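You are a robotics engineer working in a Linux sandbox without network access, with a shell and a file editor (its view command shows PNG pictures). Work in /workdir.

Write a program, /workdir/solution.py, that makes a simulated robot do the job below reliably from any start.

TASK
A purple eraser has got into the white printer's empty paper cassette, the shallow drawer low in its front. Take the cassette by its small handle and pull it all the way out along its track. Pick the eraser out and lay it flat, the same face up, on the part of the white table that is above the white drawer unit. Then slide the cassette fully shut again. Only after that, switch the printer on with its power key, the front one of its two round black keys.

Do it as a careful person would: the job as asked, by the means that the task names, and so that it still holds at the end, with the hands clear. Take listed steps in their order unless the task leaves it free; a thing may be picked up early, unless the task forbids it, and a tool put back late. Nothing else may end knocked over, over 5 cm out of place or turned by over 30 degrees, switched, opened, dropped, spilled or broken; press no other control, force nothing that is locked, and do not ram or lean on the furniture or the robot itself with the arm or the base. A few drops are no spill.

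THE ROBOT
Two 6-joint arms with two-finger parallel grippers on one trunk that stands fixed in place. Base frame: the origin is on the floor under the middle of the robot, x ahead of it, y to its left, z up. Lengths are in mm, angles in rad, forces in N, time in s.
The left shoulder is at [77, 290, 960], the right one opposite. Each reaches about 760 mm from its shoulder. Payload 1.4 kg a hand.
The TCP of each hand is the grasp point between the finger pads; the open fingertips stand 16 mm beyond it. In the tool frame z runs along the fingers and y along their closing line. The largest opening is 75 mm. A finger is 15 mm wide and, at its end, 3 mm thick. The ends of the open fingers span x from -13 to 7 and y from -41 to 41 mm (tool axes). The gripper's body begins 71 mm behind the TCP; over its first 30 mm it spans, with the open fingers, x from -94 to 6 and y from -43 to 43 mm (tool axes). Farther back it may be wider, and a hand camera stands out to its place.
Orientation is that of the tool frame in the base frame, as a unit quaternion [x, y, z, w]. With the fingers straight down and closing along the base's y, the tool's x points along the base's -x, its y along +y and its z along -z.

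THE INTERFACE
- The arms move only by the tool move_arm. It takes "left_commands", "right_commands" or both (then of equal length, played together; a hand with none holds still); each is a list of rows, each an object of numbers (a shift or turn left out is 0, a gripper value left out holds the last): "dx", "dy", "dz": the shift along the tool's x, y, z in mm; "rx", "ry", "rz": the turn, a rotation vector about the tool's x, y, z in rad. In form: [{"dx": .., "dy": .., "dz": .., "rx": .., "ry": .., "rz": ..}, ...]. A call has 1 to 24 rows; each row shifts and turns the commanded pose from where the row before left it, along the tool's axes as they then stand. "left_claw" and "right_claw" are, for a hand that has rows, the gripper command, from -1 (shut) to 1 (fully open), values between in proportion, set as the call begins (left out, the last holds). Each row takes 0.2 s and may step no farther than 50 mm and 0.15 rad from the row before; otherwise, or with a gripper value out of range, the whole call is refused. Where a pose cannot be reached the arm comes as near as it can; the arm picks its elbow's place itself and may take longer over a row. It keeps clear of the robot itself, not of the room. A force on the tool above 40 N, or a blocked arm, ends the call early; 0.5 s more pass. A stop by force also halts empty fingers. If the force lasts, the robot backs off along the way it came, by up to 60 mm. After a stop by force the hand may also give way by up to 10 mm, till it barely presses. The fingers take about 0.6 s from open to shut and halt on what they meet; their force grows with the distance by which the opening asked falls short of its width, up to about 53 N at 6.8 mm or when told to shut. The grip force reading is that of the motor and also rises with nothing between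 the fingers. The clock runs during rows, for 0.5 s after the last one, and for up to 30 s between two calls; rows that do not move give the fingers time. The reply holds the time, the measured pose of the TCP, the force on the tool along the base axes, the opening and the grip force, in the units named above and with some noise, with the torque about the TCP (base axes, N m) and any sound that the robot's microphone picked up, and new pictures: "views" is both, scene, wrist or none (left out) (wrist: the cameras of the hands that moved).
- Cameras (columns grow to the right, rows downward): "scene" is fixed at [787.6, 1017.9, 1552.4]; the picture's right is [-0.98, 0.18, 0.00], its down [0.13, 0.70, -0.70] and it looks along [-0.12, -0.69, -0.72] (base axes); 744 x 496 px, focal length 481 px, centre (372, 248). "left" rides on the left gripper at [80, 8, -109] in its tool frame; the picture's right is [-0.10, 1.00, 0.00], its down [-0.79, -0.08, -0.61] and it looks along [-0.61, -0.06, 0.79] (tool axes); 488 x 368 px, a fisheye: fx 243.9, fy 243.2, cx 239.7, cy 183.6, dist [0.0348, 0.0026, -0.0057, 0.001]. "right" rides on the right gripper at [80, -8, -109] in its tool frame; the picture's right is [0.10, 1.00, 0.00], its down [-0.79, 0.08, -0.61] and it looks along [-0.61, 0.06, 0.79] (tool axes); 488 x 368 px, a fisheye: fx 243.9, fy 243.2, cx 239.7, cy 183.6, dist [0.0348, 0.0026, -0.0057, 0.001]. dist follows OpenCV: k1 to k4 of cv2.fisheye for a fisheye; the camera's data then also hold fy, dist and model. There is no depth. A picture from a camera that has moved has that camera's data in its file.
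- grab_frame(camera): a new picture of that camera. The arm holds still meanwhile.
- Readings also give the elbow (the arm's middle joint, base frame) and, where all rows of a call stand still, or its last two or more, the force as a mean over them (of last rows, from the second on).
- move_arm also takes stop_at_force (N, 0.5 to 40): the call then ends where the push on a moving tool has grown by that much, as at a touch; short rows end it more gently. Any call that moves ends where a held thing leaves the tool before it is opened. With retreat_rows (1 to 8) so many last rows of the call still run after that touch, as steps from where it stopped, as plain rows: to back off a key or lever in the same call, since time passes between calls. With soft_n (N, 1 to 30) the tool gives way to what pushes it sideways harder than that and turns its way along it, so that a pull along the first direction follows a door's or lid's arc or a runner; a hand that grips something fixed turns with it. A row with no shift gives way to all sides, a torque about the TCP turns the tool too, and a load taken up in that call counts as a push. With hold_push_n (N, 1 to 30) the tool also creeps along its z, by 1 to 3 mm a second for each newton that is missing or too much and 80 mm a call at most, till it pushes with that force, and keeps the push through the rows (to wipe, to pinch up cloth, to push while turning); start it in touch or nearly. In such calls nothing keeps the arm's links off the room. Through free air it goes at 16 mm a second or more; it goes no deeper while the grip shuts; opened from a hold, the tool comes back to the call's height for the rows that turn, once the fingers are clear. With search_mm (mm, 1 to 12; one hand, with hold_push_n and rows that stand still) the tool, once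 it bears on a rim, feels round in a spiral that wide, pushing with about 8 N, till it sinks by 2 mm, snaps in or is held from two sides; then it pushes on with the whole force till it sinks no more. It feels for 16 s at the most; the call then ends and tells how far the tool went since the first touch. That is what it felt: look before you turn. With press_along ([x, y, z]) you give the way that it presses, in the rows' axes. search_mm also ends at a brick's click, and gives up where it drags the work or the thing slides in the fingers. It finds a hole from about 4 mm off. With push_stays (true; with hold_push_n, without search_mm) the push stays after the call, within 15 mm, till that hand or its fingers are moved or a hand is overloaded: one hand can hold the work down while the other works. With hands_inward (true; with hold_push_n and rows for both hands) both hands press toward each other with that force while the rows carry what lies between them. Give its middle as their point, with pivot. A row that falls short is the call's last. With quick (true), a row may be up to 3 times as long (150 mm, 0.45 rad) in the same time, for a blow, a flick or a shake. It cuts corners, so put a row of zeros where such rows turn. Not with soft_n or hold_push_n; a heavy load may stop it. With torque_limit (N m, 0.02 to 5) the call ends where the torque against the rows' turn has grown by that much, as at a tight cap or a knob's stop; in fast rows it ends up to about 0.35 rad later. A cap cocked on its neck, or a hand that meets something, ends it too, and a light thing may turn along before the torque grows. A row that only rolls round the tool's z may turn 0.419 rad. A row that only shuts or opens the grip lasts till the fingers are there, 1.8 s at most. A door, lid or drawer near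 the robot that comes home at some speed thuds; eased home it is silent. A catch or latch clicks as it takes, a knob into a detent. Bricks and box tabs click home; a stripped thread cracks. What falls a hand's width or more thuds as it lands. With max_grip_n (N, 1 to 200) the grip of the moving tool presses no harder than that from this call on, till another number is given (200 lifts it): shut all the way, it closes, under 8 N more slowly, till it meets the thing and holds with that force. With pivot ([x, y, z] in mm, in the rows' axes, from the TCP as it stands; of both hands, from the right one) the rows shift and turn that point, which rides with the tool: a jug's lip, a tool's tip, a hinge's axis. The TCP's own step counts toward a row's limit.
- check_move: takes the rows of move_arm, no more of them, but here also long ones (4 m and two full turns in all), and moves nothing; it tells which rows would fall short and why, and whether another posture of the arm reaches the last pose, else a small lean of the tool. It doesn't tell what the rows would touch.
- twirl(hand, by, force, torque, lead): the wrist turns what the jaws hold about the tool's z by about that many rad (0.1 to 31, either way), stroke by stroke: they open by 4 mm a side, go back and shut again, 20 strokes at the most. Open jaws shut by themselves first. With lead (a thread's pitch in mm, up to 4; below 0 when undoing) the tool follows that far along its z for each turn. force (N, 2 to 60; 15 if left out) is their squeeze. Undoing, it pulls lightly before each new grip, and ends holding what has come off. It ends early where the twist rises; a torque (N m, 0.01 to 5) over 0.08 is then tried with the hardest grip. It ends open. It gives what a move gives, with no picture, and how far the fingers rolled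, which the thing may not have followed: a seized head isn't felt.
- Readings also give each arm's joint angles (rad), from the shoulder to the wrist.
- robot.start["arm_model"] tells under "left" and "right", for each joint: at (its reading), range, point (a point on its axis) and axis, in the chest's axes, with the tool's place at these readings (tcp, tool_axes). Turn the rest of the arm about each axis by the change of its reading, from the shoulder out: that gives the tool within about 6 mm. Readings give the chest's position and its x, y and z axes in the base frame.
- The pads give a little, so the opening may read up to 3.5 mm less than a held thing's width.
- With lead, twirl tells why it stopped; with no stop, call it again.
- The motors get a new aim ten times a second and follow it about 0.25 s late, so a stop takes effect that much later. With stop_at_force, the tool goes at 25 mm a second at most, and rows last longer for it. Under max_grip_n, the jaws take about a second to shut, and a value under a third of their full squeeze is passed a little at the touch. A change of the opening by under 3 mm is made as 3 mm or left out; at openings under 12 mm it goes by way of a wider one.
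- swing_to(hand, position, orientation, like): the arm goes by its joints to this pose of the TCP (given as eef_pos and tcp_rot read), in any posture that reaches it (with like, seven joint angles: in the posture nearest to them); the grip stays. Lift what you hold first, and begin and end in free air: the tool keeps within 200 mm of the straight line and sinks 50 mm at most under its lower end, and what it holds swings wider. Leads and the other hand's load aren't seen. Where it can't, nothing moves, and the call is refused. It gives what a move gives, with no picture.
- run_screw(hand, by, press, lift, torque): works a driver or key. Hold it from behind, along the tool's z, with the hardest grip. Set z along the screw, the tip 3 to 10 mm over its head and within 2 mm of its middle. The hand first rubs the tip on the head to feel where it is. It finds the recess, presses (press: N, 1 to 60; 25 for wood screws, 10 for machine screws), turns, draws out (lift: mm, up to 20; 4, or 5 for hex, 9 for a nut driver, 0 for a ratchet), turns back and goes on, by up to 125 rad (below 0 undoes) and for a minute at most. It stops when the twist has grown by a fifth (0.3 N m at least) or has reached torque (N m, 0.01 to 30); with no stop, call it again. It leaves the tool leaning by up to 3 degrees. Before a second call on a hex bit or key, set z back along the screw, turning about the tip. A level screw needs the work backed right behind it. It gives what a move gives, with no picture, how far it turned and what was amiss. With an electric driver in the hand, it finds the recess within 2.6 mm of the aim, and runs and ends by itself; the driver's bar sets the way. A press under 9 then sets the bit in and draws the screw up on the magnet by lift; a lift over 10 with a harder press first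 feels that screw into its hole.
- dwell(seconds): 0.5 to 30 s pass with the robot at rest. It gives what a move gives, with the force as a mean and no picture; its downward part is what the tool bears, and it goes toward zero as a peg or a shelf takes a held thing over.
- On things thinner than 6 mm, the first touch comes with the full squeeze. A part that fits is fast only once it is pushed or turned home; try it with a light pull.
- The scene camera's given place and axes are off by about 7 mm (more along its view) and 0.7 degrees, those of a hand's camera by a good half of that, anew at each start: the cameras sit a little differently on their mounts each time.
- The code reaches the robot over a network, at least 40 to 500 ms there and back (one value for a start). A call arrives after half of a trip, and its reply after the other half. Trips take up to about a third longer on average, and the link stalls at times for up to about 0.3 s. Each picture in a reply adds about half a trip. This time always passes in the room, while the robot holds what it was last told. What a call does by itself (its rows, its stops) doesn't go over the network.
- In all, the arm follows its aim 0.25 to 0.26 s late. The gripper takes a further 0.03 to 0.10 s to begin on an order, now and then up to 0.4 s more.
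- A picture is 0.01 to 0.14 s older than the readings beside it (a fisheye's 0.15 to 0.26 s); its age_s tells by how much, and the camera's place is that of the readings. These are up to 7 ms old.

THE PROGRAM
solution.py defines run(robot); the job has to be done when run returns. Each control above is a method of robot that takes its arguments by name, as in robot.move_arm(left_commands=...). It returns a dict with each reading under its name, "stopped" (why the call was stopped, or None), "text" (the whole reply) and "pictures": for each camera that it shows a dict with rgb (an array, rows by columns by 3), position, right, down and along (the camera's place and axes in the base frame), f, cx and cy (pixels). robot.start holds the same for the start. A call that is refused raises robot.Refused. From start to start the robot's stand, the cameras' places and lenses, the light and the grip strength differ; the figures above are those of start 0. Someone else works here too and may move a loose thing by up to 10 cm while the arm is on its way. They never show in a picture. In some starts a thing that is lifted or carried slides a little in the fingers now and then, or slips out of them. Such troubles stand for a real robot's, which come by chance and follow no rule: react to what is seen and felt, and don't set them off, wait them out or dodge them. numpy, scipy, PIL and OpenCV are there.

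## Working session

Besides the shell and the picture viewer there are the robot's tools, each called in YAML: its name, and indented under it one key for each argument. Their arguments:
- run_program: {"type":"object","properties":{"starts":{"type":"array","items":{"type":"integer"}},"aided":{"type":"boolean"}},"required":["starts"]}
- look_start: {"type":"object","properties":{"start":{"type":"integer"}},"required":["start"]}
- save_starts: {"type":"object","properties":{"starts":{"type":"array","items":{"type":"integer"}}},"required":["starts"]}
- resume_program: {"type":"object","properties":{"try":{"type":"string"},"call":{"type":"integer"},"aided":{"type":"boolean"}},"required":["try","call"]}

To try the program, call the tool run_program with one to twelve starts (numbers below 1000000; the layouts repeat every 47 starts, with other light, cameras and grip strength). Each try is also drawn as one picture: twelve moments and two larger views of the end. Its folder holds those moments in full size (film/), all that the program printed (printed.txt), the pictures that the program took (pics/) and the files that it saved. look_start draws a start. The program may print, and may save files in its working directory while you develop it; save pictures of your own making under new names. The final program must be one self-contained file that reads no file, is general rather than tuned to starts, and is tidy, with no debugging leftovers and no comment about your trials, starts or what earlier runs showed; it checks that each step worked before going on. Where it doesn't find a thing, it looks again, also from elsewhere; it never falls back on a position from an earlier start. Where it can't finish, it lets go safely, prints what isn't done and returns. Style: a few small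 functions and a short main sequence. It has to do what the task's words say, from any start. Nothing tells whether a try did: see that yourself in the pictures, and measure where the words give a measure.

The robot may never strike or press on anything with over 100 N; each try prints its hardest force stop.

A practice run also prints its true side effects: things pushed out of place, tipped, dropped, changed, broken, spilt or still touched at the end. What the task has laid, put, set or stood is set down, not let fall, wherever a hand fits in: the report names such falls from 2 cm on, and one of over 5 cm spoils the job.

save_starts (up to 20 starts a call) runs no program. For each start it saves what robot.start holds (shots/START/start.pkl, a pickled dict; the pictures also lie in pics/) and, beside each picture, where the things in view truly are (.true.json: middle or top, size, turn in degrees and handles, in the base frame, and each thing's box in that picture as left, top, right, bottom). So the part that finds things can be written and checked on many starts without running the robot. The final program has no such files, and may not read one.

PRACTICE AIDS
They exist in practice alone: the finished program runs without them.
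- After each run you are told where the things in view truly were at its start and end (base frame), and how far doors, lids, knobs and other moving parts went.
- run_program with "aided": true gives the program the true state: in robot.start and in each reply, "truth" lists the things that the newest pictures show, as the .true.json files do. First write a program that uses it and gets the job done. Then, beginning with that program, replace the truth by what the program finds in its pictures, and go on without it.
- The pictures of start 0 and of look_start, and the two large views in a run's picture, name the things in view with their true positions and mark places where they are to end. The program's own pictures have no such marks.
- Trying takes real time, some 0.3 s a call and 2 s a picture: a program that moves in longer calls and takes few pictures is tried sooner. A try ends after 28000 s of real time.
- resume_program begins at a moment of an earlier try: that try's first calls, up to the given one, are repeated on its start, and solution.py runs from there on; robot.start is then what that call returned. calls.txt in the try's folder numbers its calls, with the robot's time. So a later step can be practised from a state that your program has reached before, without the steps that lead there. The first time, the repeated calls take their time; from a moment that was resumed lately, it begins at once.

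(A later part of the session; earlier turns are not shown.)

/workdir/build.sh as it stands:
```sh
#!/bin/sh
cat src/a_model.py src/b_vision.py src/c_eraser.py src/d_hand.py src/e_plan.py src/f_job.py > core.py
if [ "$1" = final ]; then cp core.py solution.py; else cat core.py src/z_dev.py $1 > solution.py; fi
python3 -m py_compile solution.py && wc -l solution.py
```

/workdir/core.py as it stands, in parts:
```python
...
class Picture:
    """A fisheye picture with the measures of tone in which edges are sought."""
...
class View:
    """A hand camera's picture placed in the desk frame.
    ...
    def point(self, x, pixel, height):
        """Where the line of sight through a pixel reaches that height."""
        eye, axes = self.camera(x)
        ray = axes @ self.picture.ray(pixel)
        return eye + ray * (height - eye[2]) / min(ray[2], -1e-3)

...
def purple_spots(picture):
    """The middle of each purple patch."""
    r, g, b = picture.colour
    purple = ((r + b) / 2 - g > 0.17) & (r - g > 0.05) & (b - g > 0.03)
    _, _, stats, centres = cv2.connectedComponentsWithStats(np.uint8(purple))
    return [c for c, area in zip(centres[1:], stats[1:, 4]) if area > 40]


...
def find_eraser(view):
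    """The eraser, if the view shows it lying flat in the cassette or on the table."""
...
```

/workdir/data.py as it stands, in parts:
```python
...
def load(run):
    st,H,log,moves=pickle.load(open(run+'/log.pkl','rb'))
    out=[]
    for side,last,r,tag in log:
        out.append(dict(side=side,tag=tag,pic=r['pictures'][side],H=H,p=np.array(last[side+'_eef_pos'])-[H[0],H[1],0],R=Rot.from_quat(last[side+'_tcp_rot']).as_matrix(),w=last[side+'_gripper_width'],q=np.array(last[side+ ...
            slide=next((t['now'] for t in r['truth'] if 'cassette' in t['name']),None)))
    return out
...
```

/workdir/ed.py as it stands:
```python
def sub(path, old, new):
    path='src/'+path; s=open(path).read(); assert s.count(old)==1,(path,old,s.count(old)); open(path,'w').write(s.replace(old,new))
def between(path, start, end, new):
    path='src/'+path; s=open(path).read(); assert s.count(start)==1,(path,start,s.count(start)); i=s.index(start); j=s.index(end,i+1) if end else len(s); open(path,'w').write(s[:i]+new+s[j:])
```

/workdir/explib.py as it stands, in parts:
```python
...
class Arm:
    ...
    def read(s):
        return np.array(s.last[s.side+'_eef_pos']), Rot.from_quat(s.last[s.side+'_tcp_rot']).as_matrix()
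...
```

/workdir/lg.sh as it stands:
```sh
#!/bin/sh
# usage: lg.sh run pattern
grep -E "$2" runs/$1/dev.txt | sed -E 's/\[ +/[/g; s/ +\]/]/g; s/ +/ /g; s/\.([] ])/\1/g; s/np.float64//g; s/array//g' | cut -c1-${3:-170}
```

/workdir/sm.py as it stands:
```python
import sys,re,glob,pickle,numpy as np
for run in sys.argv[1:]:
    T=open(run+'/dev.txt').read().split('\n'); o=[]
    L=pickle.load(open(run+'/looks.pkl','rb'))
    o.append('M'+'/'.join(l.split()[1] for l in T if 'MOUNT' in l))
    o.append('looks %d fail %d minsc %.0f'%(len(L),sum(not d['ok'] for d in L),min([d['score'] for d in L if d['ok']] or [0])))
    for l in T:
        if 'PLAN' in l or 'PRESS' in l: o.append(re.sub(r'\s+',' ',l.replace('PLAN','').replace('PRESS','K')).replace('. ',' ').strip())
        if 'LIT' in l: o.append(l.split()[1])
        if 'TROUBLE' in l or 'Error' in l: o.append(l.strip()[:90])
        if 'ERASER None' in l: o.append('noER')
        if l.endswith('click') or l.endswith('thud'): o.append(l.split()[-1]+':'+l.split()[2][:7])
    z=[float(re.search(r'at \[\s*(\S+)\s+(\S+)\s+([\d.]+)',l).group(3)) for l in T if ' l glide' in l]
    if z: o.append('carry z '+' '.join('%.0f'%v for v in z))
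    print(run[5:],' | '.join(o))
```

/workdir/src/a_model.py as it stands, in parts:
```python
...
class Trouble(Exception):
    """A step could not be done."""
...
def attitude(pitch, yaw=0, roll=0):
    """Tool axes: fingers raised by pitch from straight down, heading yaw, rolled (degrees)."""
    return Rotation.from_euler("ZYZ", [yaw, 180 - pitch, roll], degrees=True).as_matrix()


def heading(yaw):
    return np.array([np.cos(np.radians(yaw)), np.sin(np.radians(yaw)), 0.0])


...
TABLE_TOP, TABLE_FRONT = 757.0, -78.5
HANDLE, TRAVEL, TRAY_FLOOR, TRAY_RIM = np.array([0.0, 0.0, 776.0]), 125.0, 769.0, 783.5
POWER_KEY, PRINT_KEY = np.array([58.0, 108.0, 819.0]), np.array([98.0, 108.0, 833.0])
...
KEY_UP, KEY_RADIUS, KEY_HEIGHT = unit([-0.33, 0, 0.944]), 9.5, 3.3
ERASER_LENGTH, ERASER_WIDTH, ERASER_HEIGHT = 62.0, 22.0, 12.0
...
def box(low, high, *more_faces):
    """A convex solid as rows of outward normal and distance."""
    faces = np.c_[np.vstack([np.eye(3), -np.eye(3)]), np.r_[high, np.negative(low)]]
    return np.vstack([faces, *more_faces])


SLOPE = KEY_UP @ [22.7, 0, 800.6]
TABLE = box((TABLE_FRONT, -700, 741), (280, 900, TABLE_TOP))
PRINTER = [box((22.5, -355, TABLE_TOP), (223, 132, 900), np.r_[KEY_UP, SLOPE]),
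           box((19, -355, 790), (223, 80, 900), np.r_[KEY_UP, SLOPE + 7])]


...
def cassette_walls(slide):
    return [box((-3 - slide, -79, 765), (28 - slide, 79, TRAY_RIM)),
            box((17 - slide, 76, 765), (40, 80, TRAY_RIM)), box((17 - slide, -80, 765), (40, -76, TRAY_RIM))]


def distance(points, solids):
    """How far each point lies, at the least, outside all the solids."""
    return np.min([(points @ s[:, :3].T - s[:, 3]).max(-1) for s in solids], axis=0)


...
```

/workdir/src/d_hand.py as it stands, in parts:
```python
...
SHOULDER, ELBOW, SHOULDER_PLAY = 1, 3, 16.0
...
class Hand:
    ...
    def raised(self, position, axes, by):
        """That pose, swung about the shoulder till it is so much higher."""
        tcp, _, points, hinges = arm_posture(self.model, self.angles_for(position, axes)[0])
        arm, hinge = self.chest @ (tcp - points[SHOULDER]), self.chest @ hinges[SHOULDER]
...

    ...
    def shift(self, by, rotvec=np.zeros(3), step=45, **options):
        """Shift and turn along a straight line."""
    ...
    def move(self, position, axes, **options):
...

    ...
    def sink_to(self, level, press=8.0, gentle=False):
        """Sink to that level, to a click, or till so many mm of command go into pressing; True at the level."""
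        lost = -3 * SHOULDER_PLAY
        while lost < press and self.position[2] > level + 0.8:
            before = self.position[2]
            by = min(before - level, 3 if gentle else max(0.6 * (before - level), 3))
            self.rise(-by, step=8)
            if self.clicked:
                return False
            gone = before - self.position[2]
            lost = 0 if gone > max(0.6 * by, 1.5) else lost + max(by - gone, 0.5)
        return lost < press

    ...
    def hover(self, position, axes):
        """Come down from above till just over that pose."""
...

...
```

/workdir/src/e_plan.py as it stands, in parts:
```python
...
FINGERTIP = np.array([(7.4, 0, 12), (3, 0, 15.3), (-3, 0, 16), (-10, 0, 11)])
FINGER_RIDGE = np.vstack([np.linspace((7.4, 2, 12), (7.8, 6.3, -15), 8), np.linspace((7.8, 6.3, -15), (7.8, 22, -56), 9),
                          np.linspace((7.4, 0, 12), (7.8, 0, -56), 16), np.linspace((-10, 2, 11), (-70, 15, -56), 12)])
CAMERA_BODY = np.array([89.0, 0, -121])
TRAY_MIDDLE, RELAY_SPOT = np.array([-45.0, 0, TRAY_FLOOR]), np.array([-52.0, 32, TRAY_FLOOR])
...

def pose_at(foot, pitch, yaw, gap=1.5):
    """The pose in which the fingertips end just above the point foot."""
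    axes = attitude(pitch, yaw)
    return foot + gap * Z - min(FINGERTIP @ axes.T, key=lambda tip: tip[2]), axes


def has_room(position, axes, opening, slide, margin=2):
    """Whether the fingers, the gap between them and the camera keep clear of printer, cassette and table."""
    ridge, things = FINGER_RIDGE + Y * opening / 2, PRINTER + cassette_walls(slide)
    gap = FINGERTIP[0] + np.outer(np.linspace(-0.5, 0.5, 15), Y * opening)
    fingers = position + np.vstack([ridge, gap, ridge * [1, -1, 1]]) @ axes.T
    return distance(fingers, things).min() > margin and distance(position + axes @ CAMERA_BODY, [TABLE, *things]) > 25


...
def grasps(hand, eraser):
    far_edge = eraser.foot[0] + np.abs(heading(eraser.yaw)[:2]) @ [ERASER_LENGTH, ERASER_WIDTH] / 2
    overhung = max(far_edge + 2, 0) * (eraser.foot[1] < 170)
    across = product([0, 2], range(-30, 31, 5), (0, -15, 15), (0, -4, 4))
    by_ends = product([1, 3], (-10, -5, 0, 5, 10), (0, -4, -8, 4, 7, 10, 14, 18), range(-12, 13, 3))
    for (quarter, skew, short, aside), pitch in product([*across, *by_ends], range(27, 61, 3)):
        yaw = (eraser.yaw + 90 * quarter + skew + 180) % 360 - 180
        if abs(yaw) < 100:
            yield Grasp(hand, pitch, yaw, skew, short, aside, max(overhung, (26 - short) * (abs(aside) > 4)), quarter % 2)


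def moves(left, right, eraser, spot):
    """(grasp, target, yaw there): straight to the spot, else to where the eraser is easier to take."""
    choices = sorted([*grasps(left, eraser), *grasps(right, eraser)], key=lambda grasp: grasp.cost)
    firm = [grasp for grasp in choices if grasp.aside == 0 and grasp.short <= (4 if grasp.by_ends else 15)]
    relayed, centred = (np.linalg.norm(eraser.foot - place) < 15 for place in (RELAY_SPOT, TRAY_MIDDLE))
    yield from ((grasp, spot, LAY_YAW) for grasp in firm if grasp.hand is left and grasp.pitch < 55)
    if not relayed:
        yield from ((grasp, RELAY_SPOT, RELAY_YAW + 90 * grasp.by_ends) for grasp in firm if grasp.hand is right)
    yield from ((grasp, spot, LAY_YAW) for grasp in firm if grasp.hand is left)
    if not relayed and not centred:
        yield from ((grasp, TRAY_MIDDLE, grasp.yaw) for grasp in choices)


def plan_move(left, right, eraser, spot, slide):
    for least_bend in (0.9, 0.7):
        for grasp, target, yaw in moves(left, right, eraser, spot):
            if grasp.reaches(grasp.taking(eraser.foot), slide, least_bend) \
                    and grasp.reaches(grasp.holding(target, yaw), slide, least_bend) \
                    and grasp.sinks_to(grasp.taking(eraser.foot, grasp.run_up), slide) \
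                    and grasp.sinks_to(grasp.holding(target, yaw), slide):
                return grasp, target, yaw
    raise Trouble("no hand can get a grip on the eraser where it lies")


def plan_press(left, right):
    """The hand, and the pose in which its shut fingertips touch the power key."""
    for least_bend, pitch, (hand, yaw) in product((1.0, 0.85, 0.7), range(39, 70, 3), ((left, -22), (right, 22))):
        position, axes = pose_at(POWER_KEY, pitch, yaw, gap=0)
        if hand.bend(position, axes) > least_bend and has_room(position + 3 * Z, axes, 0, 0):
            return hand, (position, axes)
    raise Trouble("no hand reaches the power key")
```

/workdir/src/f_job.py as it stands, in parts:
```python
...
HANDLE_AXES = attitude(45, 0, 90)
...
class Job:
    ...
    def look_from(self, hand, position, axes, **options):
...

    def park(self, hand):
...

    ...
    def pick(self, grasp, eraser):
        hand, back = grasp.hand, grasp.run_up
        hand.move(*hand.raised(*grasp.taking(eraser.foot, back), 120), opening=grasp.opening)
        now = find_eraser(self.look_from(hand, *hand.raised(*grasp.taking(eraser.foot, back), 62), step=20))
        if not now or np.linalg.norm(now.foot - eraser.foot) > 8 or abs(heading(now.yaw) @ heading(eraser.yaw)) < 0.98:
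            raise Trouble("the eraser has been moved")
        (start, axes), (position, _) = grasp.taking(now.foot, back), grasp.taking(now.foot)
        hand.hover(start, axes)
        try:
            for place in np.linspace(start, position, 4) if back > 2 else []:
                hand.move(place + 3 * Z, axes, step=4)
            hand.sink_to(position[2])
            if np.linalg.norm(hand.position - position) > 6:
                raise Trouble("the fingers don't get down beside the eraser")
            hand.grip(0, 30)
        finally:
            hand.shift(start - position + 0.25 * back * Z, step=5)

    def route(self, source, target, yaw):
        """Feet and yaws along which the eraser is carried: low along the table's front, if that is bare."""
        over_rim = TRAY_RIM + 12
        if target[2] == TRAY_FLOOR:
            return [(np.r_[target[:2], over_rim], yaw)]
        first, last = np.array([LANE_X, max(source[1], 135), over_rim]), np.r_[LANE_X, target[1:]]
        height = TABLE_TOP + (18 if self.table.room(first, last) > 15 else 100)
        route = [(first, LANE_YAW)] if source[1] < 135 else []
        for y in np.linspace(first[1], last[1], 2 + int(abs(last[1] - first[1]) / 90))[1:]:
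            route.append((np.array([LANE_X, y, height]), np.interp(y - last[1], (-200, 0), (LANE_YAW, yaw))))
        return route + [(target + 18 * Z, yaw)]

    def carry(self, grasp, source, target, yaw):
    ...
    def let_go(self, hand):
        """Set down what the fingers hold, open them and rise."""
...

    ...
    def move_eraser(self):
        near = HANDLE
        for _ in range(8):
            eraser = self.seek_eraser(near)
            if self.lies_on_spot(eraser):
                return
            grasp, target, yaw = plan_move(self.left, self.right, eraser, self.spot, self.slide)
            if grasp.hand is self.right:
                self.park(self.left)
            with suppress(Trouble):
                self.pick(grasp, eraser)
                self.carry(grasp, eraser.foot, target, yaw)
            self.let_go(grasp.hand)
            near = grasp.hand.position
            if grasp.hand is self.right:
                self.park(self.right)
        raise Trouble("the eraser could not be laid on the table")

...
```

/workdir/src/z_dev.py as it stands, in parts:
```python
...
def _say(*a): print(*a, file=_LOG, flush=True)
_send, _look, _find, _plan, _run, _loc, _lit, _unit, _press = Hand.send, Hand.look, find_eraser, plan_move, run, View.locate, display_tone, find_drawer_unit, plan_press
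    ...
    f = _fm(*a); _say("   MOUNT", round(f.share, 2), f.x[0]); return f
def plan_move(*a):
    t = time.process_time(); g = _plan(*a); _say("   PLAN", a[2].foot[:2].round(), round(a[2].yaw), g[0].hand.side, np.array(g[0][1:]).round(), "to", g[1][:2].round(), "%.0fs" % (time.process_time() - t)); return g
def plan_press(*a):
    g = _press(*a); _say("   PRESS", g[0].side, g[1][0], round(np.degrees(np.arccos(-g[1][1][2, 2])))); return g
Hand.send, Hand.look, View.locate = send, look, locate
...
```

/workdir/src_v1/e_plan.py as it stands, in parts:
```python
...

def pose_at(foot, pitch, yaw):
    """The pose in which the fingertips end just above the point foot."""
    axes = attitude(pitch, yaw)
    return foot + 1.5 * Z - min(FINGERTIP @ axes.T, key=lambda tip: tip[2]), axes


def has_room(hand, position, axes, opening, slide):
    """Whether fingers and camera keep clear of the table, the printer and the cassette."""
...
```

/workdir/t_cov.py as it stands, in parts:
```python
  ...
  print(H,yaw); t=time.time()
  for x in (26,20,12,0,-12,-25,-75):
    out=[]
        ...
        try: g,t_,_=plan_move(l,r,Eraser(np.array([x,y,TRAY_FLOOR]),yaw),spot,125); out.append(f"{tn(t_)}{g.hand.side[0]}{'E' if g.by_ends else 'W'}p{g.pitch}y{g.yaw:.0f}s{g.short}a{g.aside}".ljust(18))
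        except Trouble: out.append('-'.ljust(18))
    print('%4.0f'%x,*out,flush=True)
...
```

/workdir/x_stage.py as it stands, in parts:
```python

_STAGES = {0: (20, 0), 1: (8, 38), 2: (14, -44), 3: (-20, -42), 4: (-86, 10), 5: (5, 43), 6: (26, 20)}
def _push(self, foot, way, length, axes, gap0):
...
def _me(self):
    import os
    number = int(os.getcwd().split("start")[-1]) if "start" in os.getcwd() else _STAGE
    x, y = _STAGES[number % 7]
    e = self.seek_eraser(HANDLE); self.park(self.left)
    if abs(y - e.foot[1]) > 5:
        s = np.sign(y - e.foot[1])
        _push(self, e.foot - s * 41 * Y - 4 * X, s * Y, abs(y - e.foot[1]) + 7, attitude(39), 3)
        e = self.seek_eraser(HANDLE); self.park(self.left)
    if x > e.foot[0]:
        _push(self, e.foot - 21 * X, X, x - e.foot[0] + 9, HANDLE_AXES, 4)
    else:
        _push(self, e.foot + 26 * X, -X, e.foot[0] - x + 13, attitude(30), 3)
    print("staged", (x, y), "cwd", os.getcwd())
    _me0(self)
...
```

```bash
cd /workdir; ./lg.sh 016_start143 "PROBE|TROUB|Error" 400
```

```text
 PROBE 45 2 -0.8/1/-4 0.9/0/-4 3.9/-0/-6 6.4/2/-4 8.2/0/-4 10.9/-0/-5 12.8/0/-4 15.2/-1/-7 18.2/-0/-6 19.8/-1/-5 19.7/-1/-6 19.7/-1/-7 19.6/-1/-9 19.6/-1/-12 19.7/-1/-11 19.7/-1/-15
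 PROBE 45 -22 -2.0/-1/-4 0.5/-1/-5 3.6/1/-5 6.1/0/-4 8.3/-0/-3 10.7/0/-5 14.0/0/-4 15.9/-0/-4 18.1/0/-5 19.4/-0/-6 19.4/-0/-6 19.4/-1/-8 19.4/-1/-13 19.3/-1/-11 19.2/-1/-13 19.2/-1/-12
 PROBE 51 2 -5.2/-1/-7 -1.3/-0/-4 0.3/0/-4 3.9/1/-4 6.2/0/-3 8.3/-0/-4 11.6/-0/-5 13.2/0/-4 15.7/1/-3 17.5/-1/-4 20.2/0/-6 22.5/-0/-6 22.6/-0/-8 22.7/-1/-9 22.6/-1/-9 22.6/-1/-13
 PROBE 39 2 -0.8/-1/-4 2.9/-0/-5 6.0/-0/-7 7.8/0/-9 11.2/1/-5 13.8/-0/-5 16.0/-0/-5 16.3/-0/-8 16.4/-0/-6 16.1/-0/-8 16.1/-1/-10 16.0/-1/-10 15.9/-1/-12 15.8/-1/-12 15.7/-1/-14 15.6/-1/-14
 PROBE slide 125.0
 TROUBLE end of test
```

```bash
cd /workdir; cat > /tmp/t.py <<'E'
import sys,pickle,cv2,numpy as np
sys.path.insert(0,'.')
from core import *
L=pickle.load(open('runs/016_start143/looks.pkl','rb'))
for i,d in enumerate(L):
    if i>=7:
        v=View(Picture(d['pic']),d['read'],d['mount'],d['w'],d['x']); print(i,d['who'],round(d['x'][6]),find_eraser(v),[v.point(v.x,s,777).round() for s in purple_spots(v.picture)][:3])
E
python3 /tmp/t.py
```

```text
7 look_from<look_at_handle 125 Eraser(foot=array([ 22.59352056, -30.07365902, 769.        ]), yaw=np.float64(268.66147771639737)) [array([ 16., -19., 777.])]
8 look_from<_me 125 Eraser(foot=array([ 21.78786546, -30.65181573, 769.        ]), yaw=np.float64(263.57429416424407)) [array([ 16., -19., 777.])]
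9 look_from<_me 125 Eraser(foot=array([ 32.83139506, -31.00386824, 769.        ]), yaw=np.float64(271.0855606381747)) [array([ 22., -20., 777.]), array([200., 394., 777.])]
10 look_from<_me 125 None [array([ 22., -20., 777.])]
11 look_from<_me 125 Eraser(foot=array([ 34.87917401, -31.70005538, 769.        ]), yaw=np.float64(271.1374976910362)) [array([ 23., -20., 777.]), array([201., 410., 777.])]
12 look_from<_me 125 Eraser(foot=array([ 34.74062946, -31.17091746, 769.        ]), yaw=np.float64(270.8557894723391)) [array([ 23., -20., 777.]), array([199., 409., 777.])]
```

```bash
cd /workdir; python3 - <<'E'
from ed import *
sub('a_model.py','''           box((19, -355, 790), (223, 80, 900), np.r_[KEY_UP, SLOPE + 7])]
''','''           box((21, -355, 800), (223, 80, 900), np.r_[KEY_UP, SLOPE + 11])]
LID_LIP = box((13, -225, 798), (23, -48, 812))
''')
sub('a_model.py','TRAY_FLOOR, TRAY_RIM = np.array([0.0, 0.0, 776.0]), 125.0, 769.0, 783.5','TRAY_FLOOR, TRAY_RIM, TRAY_SIDE = np.array([0.0, 0.0, 776.0]), 125.0, 769.0, 783.5, 75.5')
sub('a_model.py','box((17 - slide, 76, 765), (40, 80, TRAY_RIM)), box((17 - slide, -80, 765), (40, -76, TRAY_RIM))]','''box((17 - slide, TRAY_SIDE, 765), (45, 80, TRAY_RIM)),
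            box((17 - slide, -80, 765), (45, -TRAY_SIDE, TRAY_RIM))]''')
sub('e_plan.py','np.linspace((-10, 2, 11), (-70, 15, -56), 12)])','np.linspace((-10, 2, 11), (-83, 18, -56), 24)])')
sub('e_plan.py','PRINTER + cassette_walls(slide)','[*PRINTER, LID_LIP, *cassette_walls(slide)]')
between('e_plan.py','def pose_at','def has_room','''def pose_at(foot, pitch, yaw):
    """The pose in which the middle of the pads is over the point foot and the fingertips just clear it."""
    axes = attitude(pitch, yaw)
    return foot - np.r_[axes[:2] @ PAD, (FINGERTIP @ axes[2]).min() - 1.5], axes


''')
sub('e_plan.py','CAMERA_BODY = np.array([89.0, 0, -121])','PAD, PAD_SIDE, CAMERA_BODY = np.array([(0, 0, 12), (7.4, 0, 12), (89, 0, -121)])')
sub('e_plan.py','distance(position + axes @ CAMERA_BODY, [TABLE, *things]) > 25','distance(position + axes @ CAMERA_BODY, [TABLE, *things]) > 18')
sub('e_plan.py','''        position, axes = pose_at(POWER_KEY, pitch, yaw, gap=0)
''','''        axes = attitude(pitch, yaw)
        position = POWER_KEY - min(FINGERTIP @ axes.T, key=lambda tip: tip[2])
''')
sub('e_plan.py','(0, -15, 15), (0, -4, 4))','(0, -15, 15, 22), (0, -4, 4))')
sub('e_plan.py','(0, -4, -8, 4, 7, 10, 14, 18), range(-12, 13, 3))','(0, -4, -8, -12, 4, 8, 11), (0, -4, 4))')
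sub('e_plan.py','max(overhung, (26 - short) * (abs(aside) > 4)), quarter % 2)','run_up, quarter % 2)')
sub('e_plan.py','overhung = max(far_edge + 2, 0)','run_up = max(far_edge + 2, 0)')
sub('e_plan.py','grasp.short <= (4 if grasp.by_ends else 15)','abs(grasp.short) <= (4 if grasp.by_ends else 15)')
sub('e_plan.py','''                return grasp, target, yaw
    raise Trouble("no hand can get a grip on the eraser where it lies")
''','''                return grasp, target, yaw
    return None


def plan_swing(eraser):
    """Tool axes and places with which the side of the shut fingertips, set beside the eraser's inner end,
    holds it against the cassette's side wall and draws that end round toward the robot."""
    side = np.copysign(1, eraser.foot[1])
    along = heading(eraser.yaw) * np.copysign(1, side * heading(eraser.yaw)[1])
    front, axes = side * np.cross(Z, along), attitude(52, 0, 90 * side)
    end = eraser.foot - along * ERASER_LENGTH / 2 + 8 * Z
    corner = end + along * ERASER_LENGTH + front * ERASER_WIDTH / 2
    pivot, angle = np.r_[corner[0], side * TRAY_SIDE, corner[2]], np.arcsin(along[0])
    beside = np.r_[min(end[0], 26), end[1] - 5 * side, end[2]]
    arc = [pivot - (ERASER_LENGTH - 5) * np.array([np.sin(a), side * np.cos(a), 0]) for a in np.linspace(angle + 0.1, 0.9, 5)]
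    path = [*np.linspace(np.r_[min(end[0] - 20, -10), beside[1:]], beside, 4), np.r_[beside[0], arc[0][1:]], *arc]
    return axes, path - axes @ PAD_SIDE
''')
sub('d_hand.py','lost = -3 * SHOULDER_PLAY','lost = -SHOULDER_PLAY * (1 if self.was_sinking else 3)')
sub('f_job.py','hand.move(place + 3 * Z, axes, step=4)','hand.move(place + Z, axes, step=4)')
sub('f_job.py','''    def route(self''','''    def swing_out(self, eraser):
        hand, (axes, path) = self.right, plan_swing(eraser)
        hand.move(*hand.raised(path[0], axes, 120), opening=0)
        self.look_from(hand, *hand.raised(path[0], axes, 62), step=20)
        hand.hover(path[0], axes)
        try:
            for place in path:
                hand.move(place, axes, step=4)
        finally:
            hand.shift(-15 * axes[:, 0] - 15 * axes[:, 2], step=5)

    def route(self''')
between('f_job.py','            grasp, target, yaw = plan_move','        raise Trouble("the eraser could not','''            move = plan_move(self.left, self.right, eraser, self.spot, self.slide)
            if not move and eraser.foot[2] != TRAY_FLOOR:
                raise Trouble("no hand can get a grip on the eraser where it lies")
            hand = move[0].hand if move else self.right
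            if hand is self.right:
                self.park(self.left)
            with suppress(Trouble):
                if move:
                    self.pick(move[0], eraser)
                    self.carry(move[0], eraser.foot, *move[1:])
                else:
                    self.swing_out(eraser)
            self.let_go(hand)
            near = hand.position
            if hand is self.right:
                self.park(hand)
''')
between('z_dev.py','def plan_move','def plan_press','''def plan_move(*a):
    t = time.process_time(); g = _plan(*a)
    _say("   PLAN", a[2].foot[:2].round(), round(a[2].yaw), *((g[0].hand.side, np.array(g[0][1:]).round(), "to", g[1][:2].round()) if g else ["swing"]), "%.0fs" % (time.process_time() - t)); return g
''')
s=open('t_cov.py').read().replace("except Trouble","except TypeError").replace("(26,20,12,0,-12,-25,-75)","(28,22,15,0,-12,-25,-58,-75)"); open('t_cov.py','w').write(s)
E
./build.sh; export OMP_NUM_THREADS=1; (python3 t_cov.py 90 0 > /tmp/a.txt &  python3 t_cov.py 90 2 > /tmp/b.txt; wait); cat /tmp/a.txt /tmp/b.txt
```

```text
1065 solution.py
(666, -83) 90.0
  28 -                  -                  -                  -                  -                 
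  22 -                  -                  MrEp48y0s11a0      -                  -                 
  15 -                  MrEp51y10s8a-4     MrEp48y0s4a0       MrEp51y-10s8a4     -                 
   0 -                  MrEp48y10s0a-4     RrEp48y0s-4a0      MrEp45y-10s0a4     -                 
 -12 MrWp51y60s15a4     MrWp51y60s0a4      RrEp45y0s-4a0      MrEp42y-10s0a4     -                 
 -25 SlWp60y-60s-15a0   MrWp48y60s0a0      RrEp42y0s-4a0      MrWp48y65s0a0      MrWp48y65s-15a0   
 -58 SlWp60y-75s-15a0   SlWp54y-70s0a0     SlEp54y-10s0a0     MrWp42y65s0a0      MrWp51y75s0a0     
 -75 -                  MrEp36y10s-4a-4    RrEp39y0s-4a0      MrEp36y-5s0a4      -                 
185
(566, -133) 90.0
  28 -                  -                  -                  -                  -                 
  22 -                  -                  MrEp45y0s11a0      -                  -                 
  15 -                  MrEp51y10s8a-4     MrEp45y0s4a0       MrEp51y-10s8a4     -                 
   0 -                  MrEp39y10s0a-4     RrEp36y0s0a0       MrEp36y-5s0a4      -                 
 -12 SlWp54y-80s-15a0   SlWp51y-80s0a0     SlEp54y-10s0a0     MrEp36y-5s0a4      MrWp36y-70s0a-4   
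 -25 SlWp51y-85s0a0     SlWp51y-85s0a0     SlWp54y-80s0a0     SlWp54y-65s0a0     SlWp54y-70s15a0   
 -58 SlWp39y-85s0a0     SlWp45y-90s0a0     SlEp51y0s0a0       SlWp54y-80s0a0     SlWp54y-80s0a0    
 -75 MrWp36y90s0a-4     MrWp36y90s0a-4     SlEp48y0s0a0       MrWp36y90s0a-4     MrWp36y90s0a-4    
94
```

```bash
cd /workdir; python3 - <<'E'
from ed import *
sub('e_plan.py','        if abs(yaw) < 100:\n','        if abs(yaw) < 100 and (quarter % 2 == 0 or abs(short) + 0.6 * abs(skew) <= 12):\n')
sub('f_job.py','if not move and eraser.foot[2] != TRAY_FLOOR:','if not move and (eraser.foot[2] != TRAY_FLOOR or eraser.foot[0] < TRAY_MIDDLE[0]):')
s=open('x_stage.py').read()
s=s.replace("{0: (20, 0), 1: (8, 38), 2: (14, -44), 3: (-20, -42), 4: (-86, 10), 5: (5, 43), 6: (26, 20)}","{0: (21, 0), 1: (29, 10), 2: (22, -30), 3: (10, 44), 4: (10, -44), 5: (30, -40), 6: (-10, -40)}").replace("x - e.foot[0] + 9, HANDLE_AXES","x - e.foot[0] + 7, HANDLE_AXES").replace(', "cwd", os.getcwd()','')
open('x_stage.py','w').write(s)
E
./build.sh x_stage.py
```

```text
1099 solution.py
```

run_program:
  starts: [147,148,149,150]

```text
start 147: the program ran to its end; ended at 372 s after 251 calls; force stops 0; side effects: none; picture: runs/017_start147/film.png
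truly, at the start (base frame, mm): printer paper cassette middle [700.0, -83.0, 770.0], slid to 0.0 (shut 0.0, open 125.0); white table top [700.0, 430.0, 757.0], turned -90.0 degrees; printer power key middle [674.0, 25.0, 817.0], slid to -0.0 (shut 0.0, open 2.0); hole punch lever middle [660.0, 212.0, 815.0], turned to -0.0 degrees (shut 0.0, open 16.0); hole punch middle [670.0, 210.0, 776.0], turned -100.0 degrees; roll end cap middle [532.0, -502.0, 908.0], turned -90.0 degrees
truly, at the end (base frame, mm): printer paper cassette middle [700.0, -83.0, 770.0], slid to 0.2 (shut 0.0, open 125.0); eraser middle [630.0, 458.0, 763.0], turned -91.0 degrees; white table top [700.0, 430.0, 757.0], turned -90.0 degrees; printer power key middle [674.0, 25.0, 817.0], slid to -0.0 (shut 0.0, open 2.0); roll end cap middle [532.0, -502.0, 908.0], turned -90.0 degrees; roll end cap middle [534.0, -554.0, 909.0], turned -90.0 degrees; hole punch lever middle [660.0, 212.0, 815.0], turned to -0.0 degrees (shut 0.0, open 16.0); roll end cap middle [531.0, -636.0, 917.0], turned -90.0 degrees; hole punch middle [670.0, 210.0, 776.0], turned -100.0 degrees; roll end cap middle [529.0, -641.0, 857.0], turned -90.0 degrees; glitter gold vinyl roll middle [696.0, -502.0, 908.0], turned -90.0 degrees; printer lid middle [734.0, -220.0, 842.0], turned to -0.0 degrees (shut 0.0, open 85.0); pale vinyl roll middle [713.0, -501.0, 965.0], turned -90.0 degrees; pearl vinyl roll middle [718.0, -502.0, 1018.0], turned -90.0 degrees; roll end cap middle [532.0, -690.0, 973.0], turned -90.0 degrees; matt red vinyl roll middle [708.0, -505.0, 851.0], turned -90.0 degrees
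truly, parts that move: printer paper cassette slides from 0 (shut) to 125 (open) mm: 0 at the start, 0 to 125 on the way, 0.2 at the end; printer power key slides from 0 (shut) to 2 (open) mm: -0 at the start, -0 to 0.7 on the way, -0 at the end; hole punch lever turns from 0 (shut) to 16 (open) degrees: -0 at the start, -0 to -0 on the way, -0 at the end; printer print key slides from 0 (shut) to 2 (open) mm: -0 at the start, -0 to -0 on the way, -0 at the end; stapler arm turns from 0 (shut) to 9 (open) degrees: -0 at the start, -0 to -0 on the way, -0 at the end; printer lid turns from 0 (shut) to 85 (open) degrees: -0 at the start, -0 to -0 on the way, -0 at the end; top white drawer unit drawer slides from 0 (shut) to 265 (open) mm: 0 at the start, 0 to 0 on the way, 0 at the end; swatch book cover turns from 0 (shut) to 180 (open) degrees: -0 at the start, -0 to -0 on the way, -0 at the end
staged (21, 0)

start 148: the program ran to its end; ended at 354 s after 265 calls; force stops 0; side effects: none; picture: runs/017_start148/film.png
truly, at the start (base frame, mm): printer paper cassette middle [650.0, -133.0, 770.0], slid to 0.0 (shut 0.0, open 125.0); white table top [650.0, 380.0, 757.0], turned -90.0 degrees; printer power key middle [624.0, -25.0, 817.0], slid to -0.0 (shut 0.0, open 2.0); printer lid middle [684.0, -270.0, 842.0], turned to -0.0 degrees (shut 0.0, open 85.0); roll end cap middle [482.0, -552.0, 908.0], turned -90.0 degrees; hole punch lever middle [610.0, 162.0, 815.0], turned to -0.0 degrees (shut 0.0, open 16.0); printer print key middle [664.0, -25.0, 831.0], slid to -0.0 (shut 0.0, open 2.0); transfer printer middle [695.0, -244.0, 813.0], turned -90.0 degrees; hole punch middle [620.0, 160.0, 776.0], turned -100.0 degrees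; roll end cap middle [484.0, -604.0, 909.0], turned -90.0 degrees
truly, at the end (base frame, mm): printer paper cassette middle [650.0, -133.0, 770.0], slid to 0.1 (shut 0.0, open 125.0); eraser middle [572.0, 403.0, 763.0], turned 0.0 degrees; white table top [650.0, 380.0, 757.0], turned -90.0 degrees; printer power key middle [624.0, -25.0, 817.0], slid to -0.0 (shut 0.0, open 2.0); roll end cap middle [482.0, -552.0, 908.0], turned -90.0 degrees; roll end cap middle [484.0, -604.0, 909.0], turned -90.0 degrees; hole punch lever middle [610.0, 162.0, 815.0], turned to -0.0 degrees (shut 0.0, open 16.0); printer lid middle [684.0, -270.0, 842.0], turned to -0.0 degrees (shut 0.0, open 85.0); hole punch middle [620.0, 160.0, 776.0], turned -100.0 degrees; glitter gold vinyl roll middle [646.0, -552.0, 908.0], turned -90.0 degrees; stapler arm middle [700.0, 348.0, 798.0], turned to -0.0 degrees (shut 0.0, open 9.0); pale vinyl roll middle [663.0, -551.0, 965.0], turned -90.0 degrees; roll end cap middle [481.0, -686.0, 917.0], turned -90.0 degrees; transfer printer middle [695.0, -244.0, 813.0], turned -90.0 degrees; stapler middle [700.0, 350.0, 773.0], turned -82.0 degrees; pearl vinyl roll middle [668.0, -552.0, 1018.0], turned -90.0 degrees
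truly, parts that move: printer paper cassette slides from 0 (shut) to 125 (open) mm: 0 at the start, 0 to 125 on the way, 0.1 at the end; printer power key slides from 0 (shut) to 2 (open) mm: -0 at the start, -0 to 0.9 on the way, -0 at the end; printer lid turns from 0 (shut) to 85 (open) degrees: -0 at the start, -0 to -0 on the way, -0 at the end; hole punch lever turns from 0 (shut) to 16 (open) degrees: -0 at the start, -0 to -0 on the way, -0 at the end; printer print key slides from 0 (shut) to 2 (open) mm: -0 at the start, -0 to -0 on the way, -0 at the end; stapler arm turns from 0 (shut) to 9 (open) degrees: -0 at the start, -0 to -0 on the way, -0 at the end; top white drawer unit drawer slides from 0 (shut) to 265 (open) mm: 0 at the start, 0 to 0 on the way, 0 at the end; swatch book cover turns from 0 (shut) to 180 (open) degrees: -0 at the start, -0 to -0 on the way, -0 at the end
staged (29, 10)

start 149: the program ran to its end; ended at 477 s after 296 calls; force stops 0; side effects: none; picture: runs/017_start149/film.png
truly, at the start (base frame, mm): printer paper cassette middle [750.0, -133.0, 770.0], slid to 0.0 (shut 0.0, open 125.0); white table top [750.0, 380.0, 757.0], turned -90.0 degrees; printer power key middle [724.0, -25.0, 817.0], slid to -0.0 (shut 0.0, open 2.0); roll end cap middle [582.0, -552.0, 908.0], turned -90.0 degrees; roll end cap middle [584.0, -604.0, 909.0], turned -90.0 degrees; roll end cap middle [581.0, -686.0, 917.0], turned -90.0 degrees; roll end cap middle [579.0, -691.0, 857.0], turned -90.0 degrees; roll end cap middle [582.0, -740.0, 973.0], turned -90.0 degrees; roll end cap middle [586.0, -746.0, 911.0], turned -90.0 degrees; roll end cap middle [592.0, -744.0, 1027.0], turned -90.0 degrees
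truly, at the end (base frame, mm): printer paper cassette middle [750.0, -133.0, 770.0], slid to 0.2 (shut 0.0, open 125.0); eraser middle [679.0, 408.0, 763.0], turned -1.0 degrees; white table top [750.0, 380.0, 757.0], turned -90.0 degrees; printer power key middle [724.0, -25.0, 817.0], slid to -0.0 (shut 0.0, open 2.0); roll end cap middle [582.0, -552.0, 908.0], turned -90.0 degrees; roll end cap middle [584.0, -604.0, 909.0], turned -90.0 degrees; hole punch lever middle [710.0, 162.0, 815.0], turned to -0.0 degrees (shut 0.0, open 16.0)
truly, parts that move: printer paper cassette slides from 0 (shut) to 125 (open) mm: 0 at the start, 0 to 125 on the way, 0.2 at the end; printer power key slides from 0 (shut) to 2 (open) mm: -0 at the start, -0 to 1 on the way, -0 at the end; hole punch lever turns from 0 (shut) to 16 (open) degrees: -0 at the start, -0 to -0 on the way, -0 at the end; printer print key slides from 0 (shut) to 2 (open) mm: -0 at the start, -0 to -0 on the way, -0 at the end; stapler arm turns from 0 (shut) to 9 (open) degrees: -0 at the start, -0 to -0 on the way, -0 at the end; printer lid turns from 0 (shut) to 85 (open) degrees: -0 at the start, -0 to -0 on the way, -0 at the end; top white drawer unit drawer slides from 0 (shut) to 265 (open) mm: 0 at the start, 0 to 0 on the way, 0 at the end; swatch book cover turns from 0 (shut) to 180 (open) degrees: -0 at the start, -0 to -0 on the way, -0 at the end
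staged (22, -30)

start 150: the program ran to its end; ended at 491 s after 340 calls; force stops 0; side effects: none; picture: runs/017_start150/film.png
truly, at the start (base frame, mm): printer paper cassette middle [700.0, -133.0, 770.0], slid to 0.0 (shut 0.0, open 125.0); white table top [700.0, 380.0, 757.0], turned -90.0 degrees; printer power key middle [674.0, -25.0, 817.0], slid to -0.0 (shut 0.0, open 2.0); roll end cap middle [532.0, -552.0, 908.0], turned -90.0 degrees; printer lid middle [734.0, -270.0, 842.0], turned to -0.0 degrees (shut 0.0, open 85.0); printer print key middle [714.0, -25.0, 831.0], slid to -0.0 (shut 0.0, open 2.0); hole punch lever middle [660.0, 162.0, 815.0], turned to -0.0 degrees (shut 0.0, open 16.0)
truly, at the end (base frame, mm): printer paper cassette middle [700.0, -133.0, 770.0], slid to 0.2 (shut 0.0, open 125.0); eraser middle [628.0, 405.0, 763.0], turned -179.0 degrees; white table top [700.0, 380.0, 757.0], turned -90.0 degrees; printer power key middle [674.0, -25.0, 817.0], slid to -0.0 (shut 0.0, open 2.0); roll end cap middle [532.0, -552.0, 908.0], turned -90.0 degrees; roll end cap middle [534.0, -604.0, 909.0], turned -90.0 degrees; hole punch lever middle [660.0, 162.0, 815.0], turned to -0.0 degrees (shut 0.0, open 16.0); printer lid middle [734.0, -270.0, 842.0], turned to -0.0 degrees (shut 0.0, open 85.0); hole punch middle [670.0, 160.0, 776.0], turned -100.0 degrees; roll end cap middle [531.0, -686.0, 917.0], turned -90.0 degrees; glitter gold vinyl roll middle [696.0, -552.0, 908.0], turned -90.0 degrees
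truly, parts that move: printer paper cassette slides from 0 (shut) to 125 (open) mm: 0 at the start, 0 to 125 on the way, 0.2 at the end; printer power key slides from 0 (shut) to 2 (open) mm: -0 at the start, -0 to 0.5 on the way, -0 at the end; printer lid turns from 0 (shut) to 85 (open) degrees: -0 at the start, -0 to -0 on the way, -0 at the end; printer print key slides from 0 (shut) to 2 (open) mm: -0 at the start, -0 to -0 on the way, -0 at the end; hole punch lever turns from 0 (shut) to 16 (open) degrees: -0 at the start, -0 to -0 on the way, -0 at the end; stapler arm turns from 0 (shut) to 9 (open) degrees: -0 at the start, -0 to -0 on the way, -0 at the end; top white drawer unit drawer slides from 0 (shut) to 265 (open) mm: 0 at the start, 0 to 0 on the way, 0 at the end; swatch book cover turns from 0 (shut) to 180 (open) degrees: -0 at the start, -0 to -0 on the way, -0 at the end
staged (10, 44)
trouble: the fingers don't get down beside the eraser
```

```bash
cd /workdir; python3 sm.py runs/017_*
```

```text
017_start147 M0.96/0.97 | looks 23 fail 0 minsc 55 | [19 6.] 270 right [45 -0 0 8 0 32 1.] to [-45 0.] 1s | [-40 1.] 269 left [51 -1 0 0 0 0 1.] to [ 10 555.] 0s | click:run_cas | K left [ 53 110 832.] 54 | -0.225 | click:sink_to | -0.371 | carry z 811 792 788 789 792 800 791
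017_start148 M0.97/0.96 | looks 27 fail 4 minsc 37 | [25 10.] 271 right [51 1 0 11 0 38 1.] to [-45 0.] 1s | [-41 -0.] 270 left [ 54 -90 0 0 0 0 0.] to [ 10 552.] 0s | click:run_cas | K right [ 55.7 107.1 832.9] 42 | -0.215 | click:sink_to | -0.549 | carry z 812 789 790 792 788 795 792
017_start149 M0.98/0.96 | looks 25 fail 0 minsc 41 | [ 21 -34.] 271 right [60 -4 -5 8 4 34 1.] to [-45 0.] 1s | [-33 1.] 264 right [36 -6 0 0 0 0 1.] to [-52 32.] 4s | [-50 31.] 320 left [ 54 -35 5 0 0 0 0.] to [ 10 544.] 0s | click:run_cas | K right [ 50.1 104.8 830.2] 69 | -0.251 | click:sink_to | -0.402 | carry z 811 791 789 790 791 794 798
017_start150 M0.97/0.97 | looks 27 fail 0 minsc 35 | [ 9 42.] 271 swing 4s | [ 3 43.] 238 right [48 58 0 15 0 31 0.] to [-52 32.] 0s | TROUBLE the fingers don't get down beside the eraser | [ 1 43.] 237 right [42 57 0 15 0 28 0.] to [-52 32.] 0s | [-45 45.] 140 left [ 45 -40 0 -15 0 0 0.] to [ 10 544.] 0s | click:run_cas | K right [ 52.4 105.7 831.7] 57 | -0.23 | click:sink_to | -0.406 | carry z 817 789 789 789 792 799 792
```

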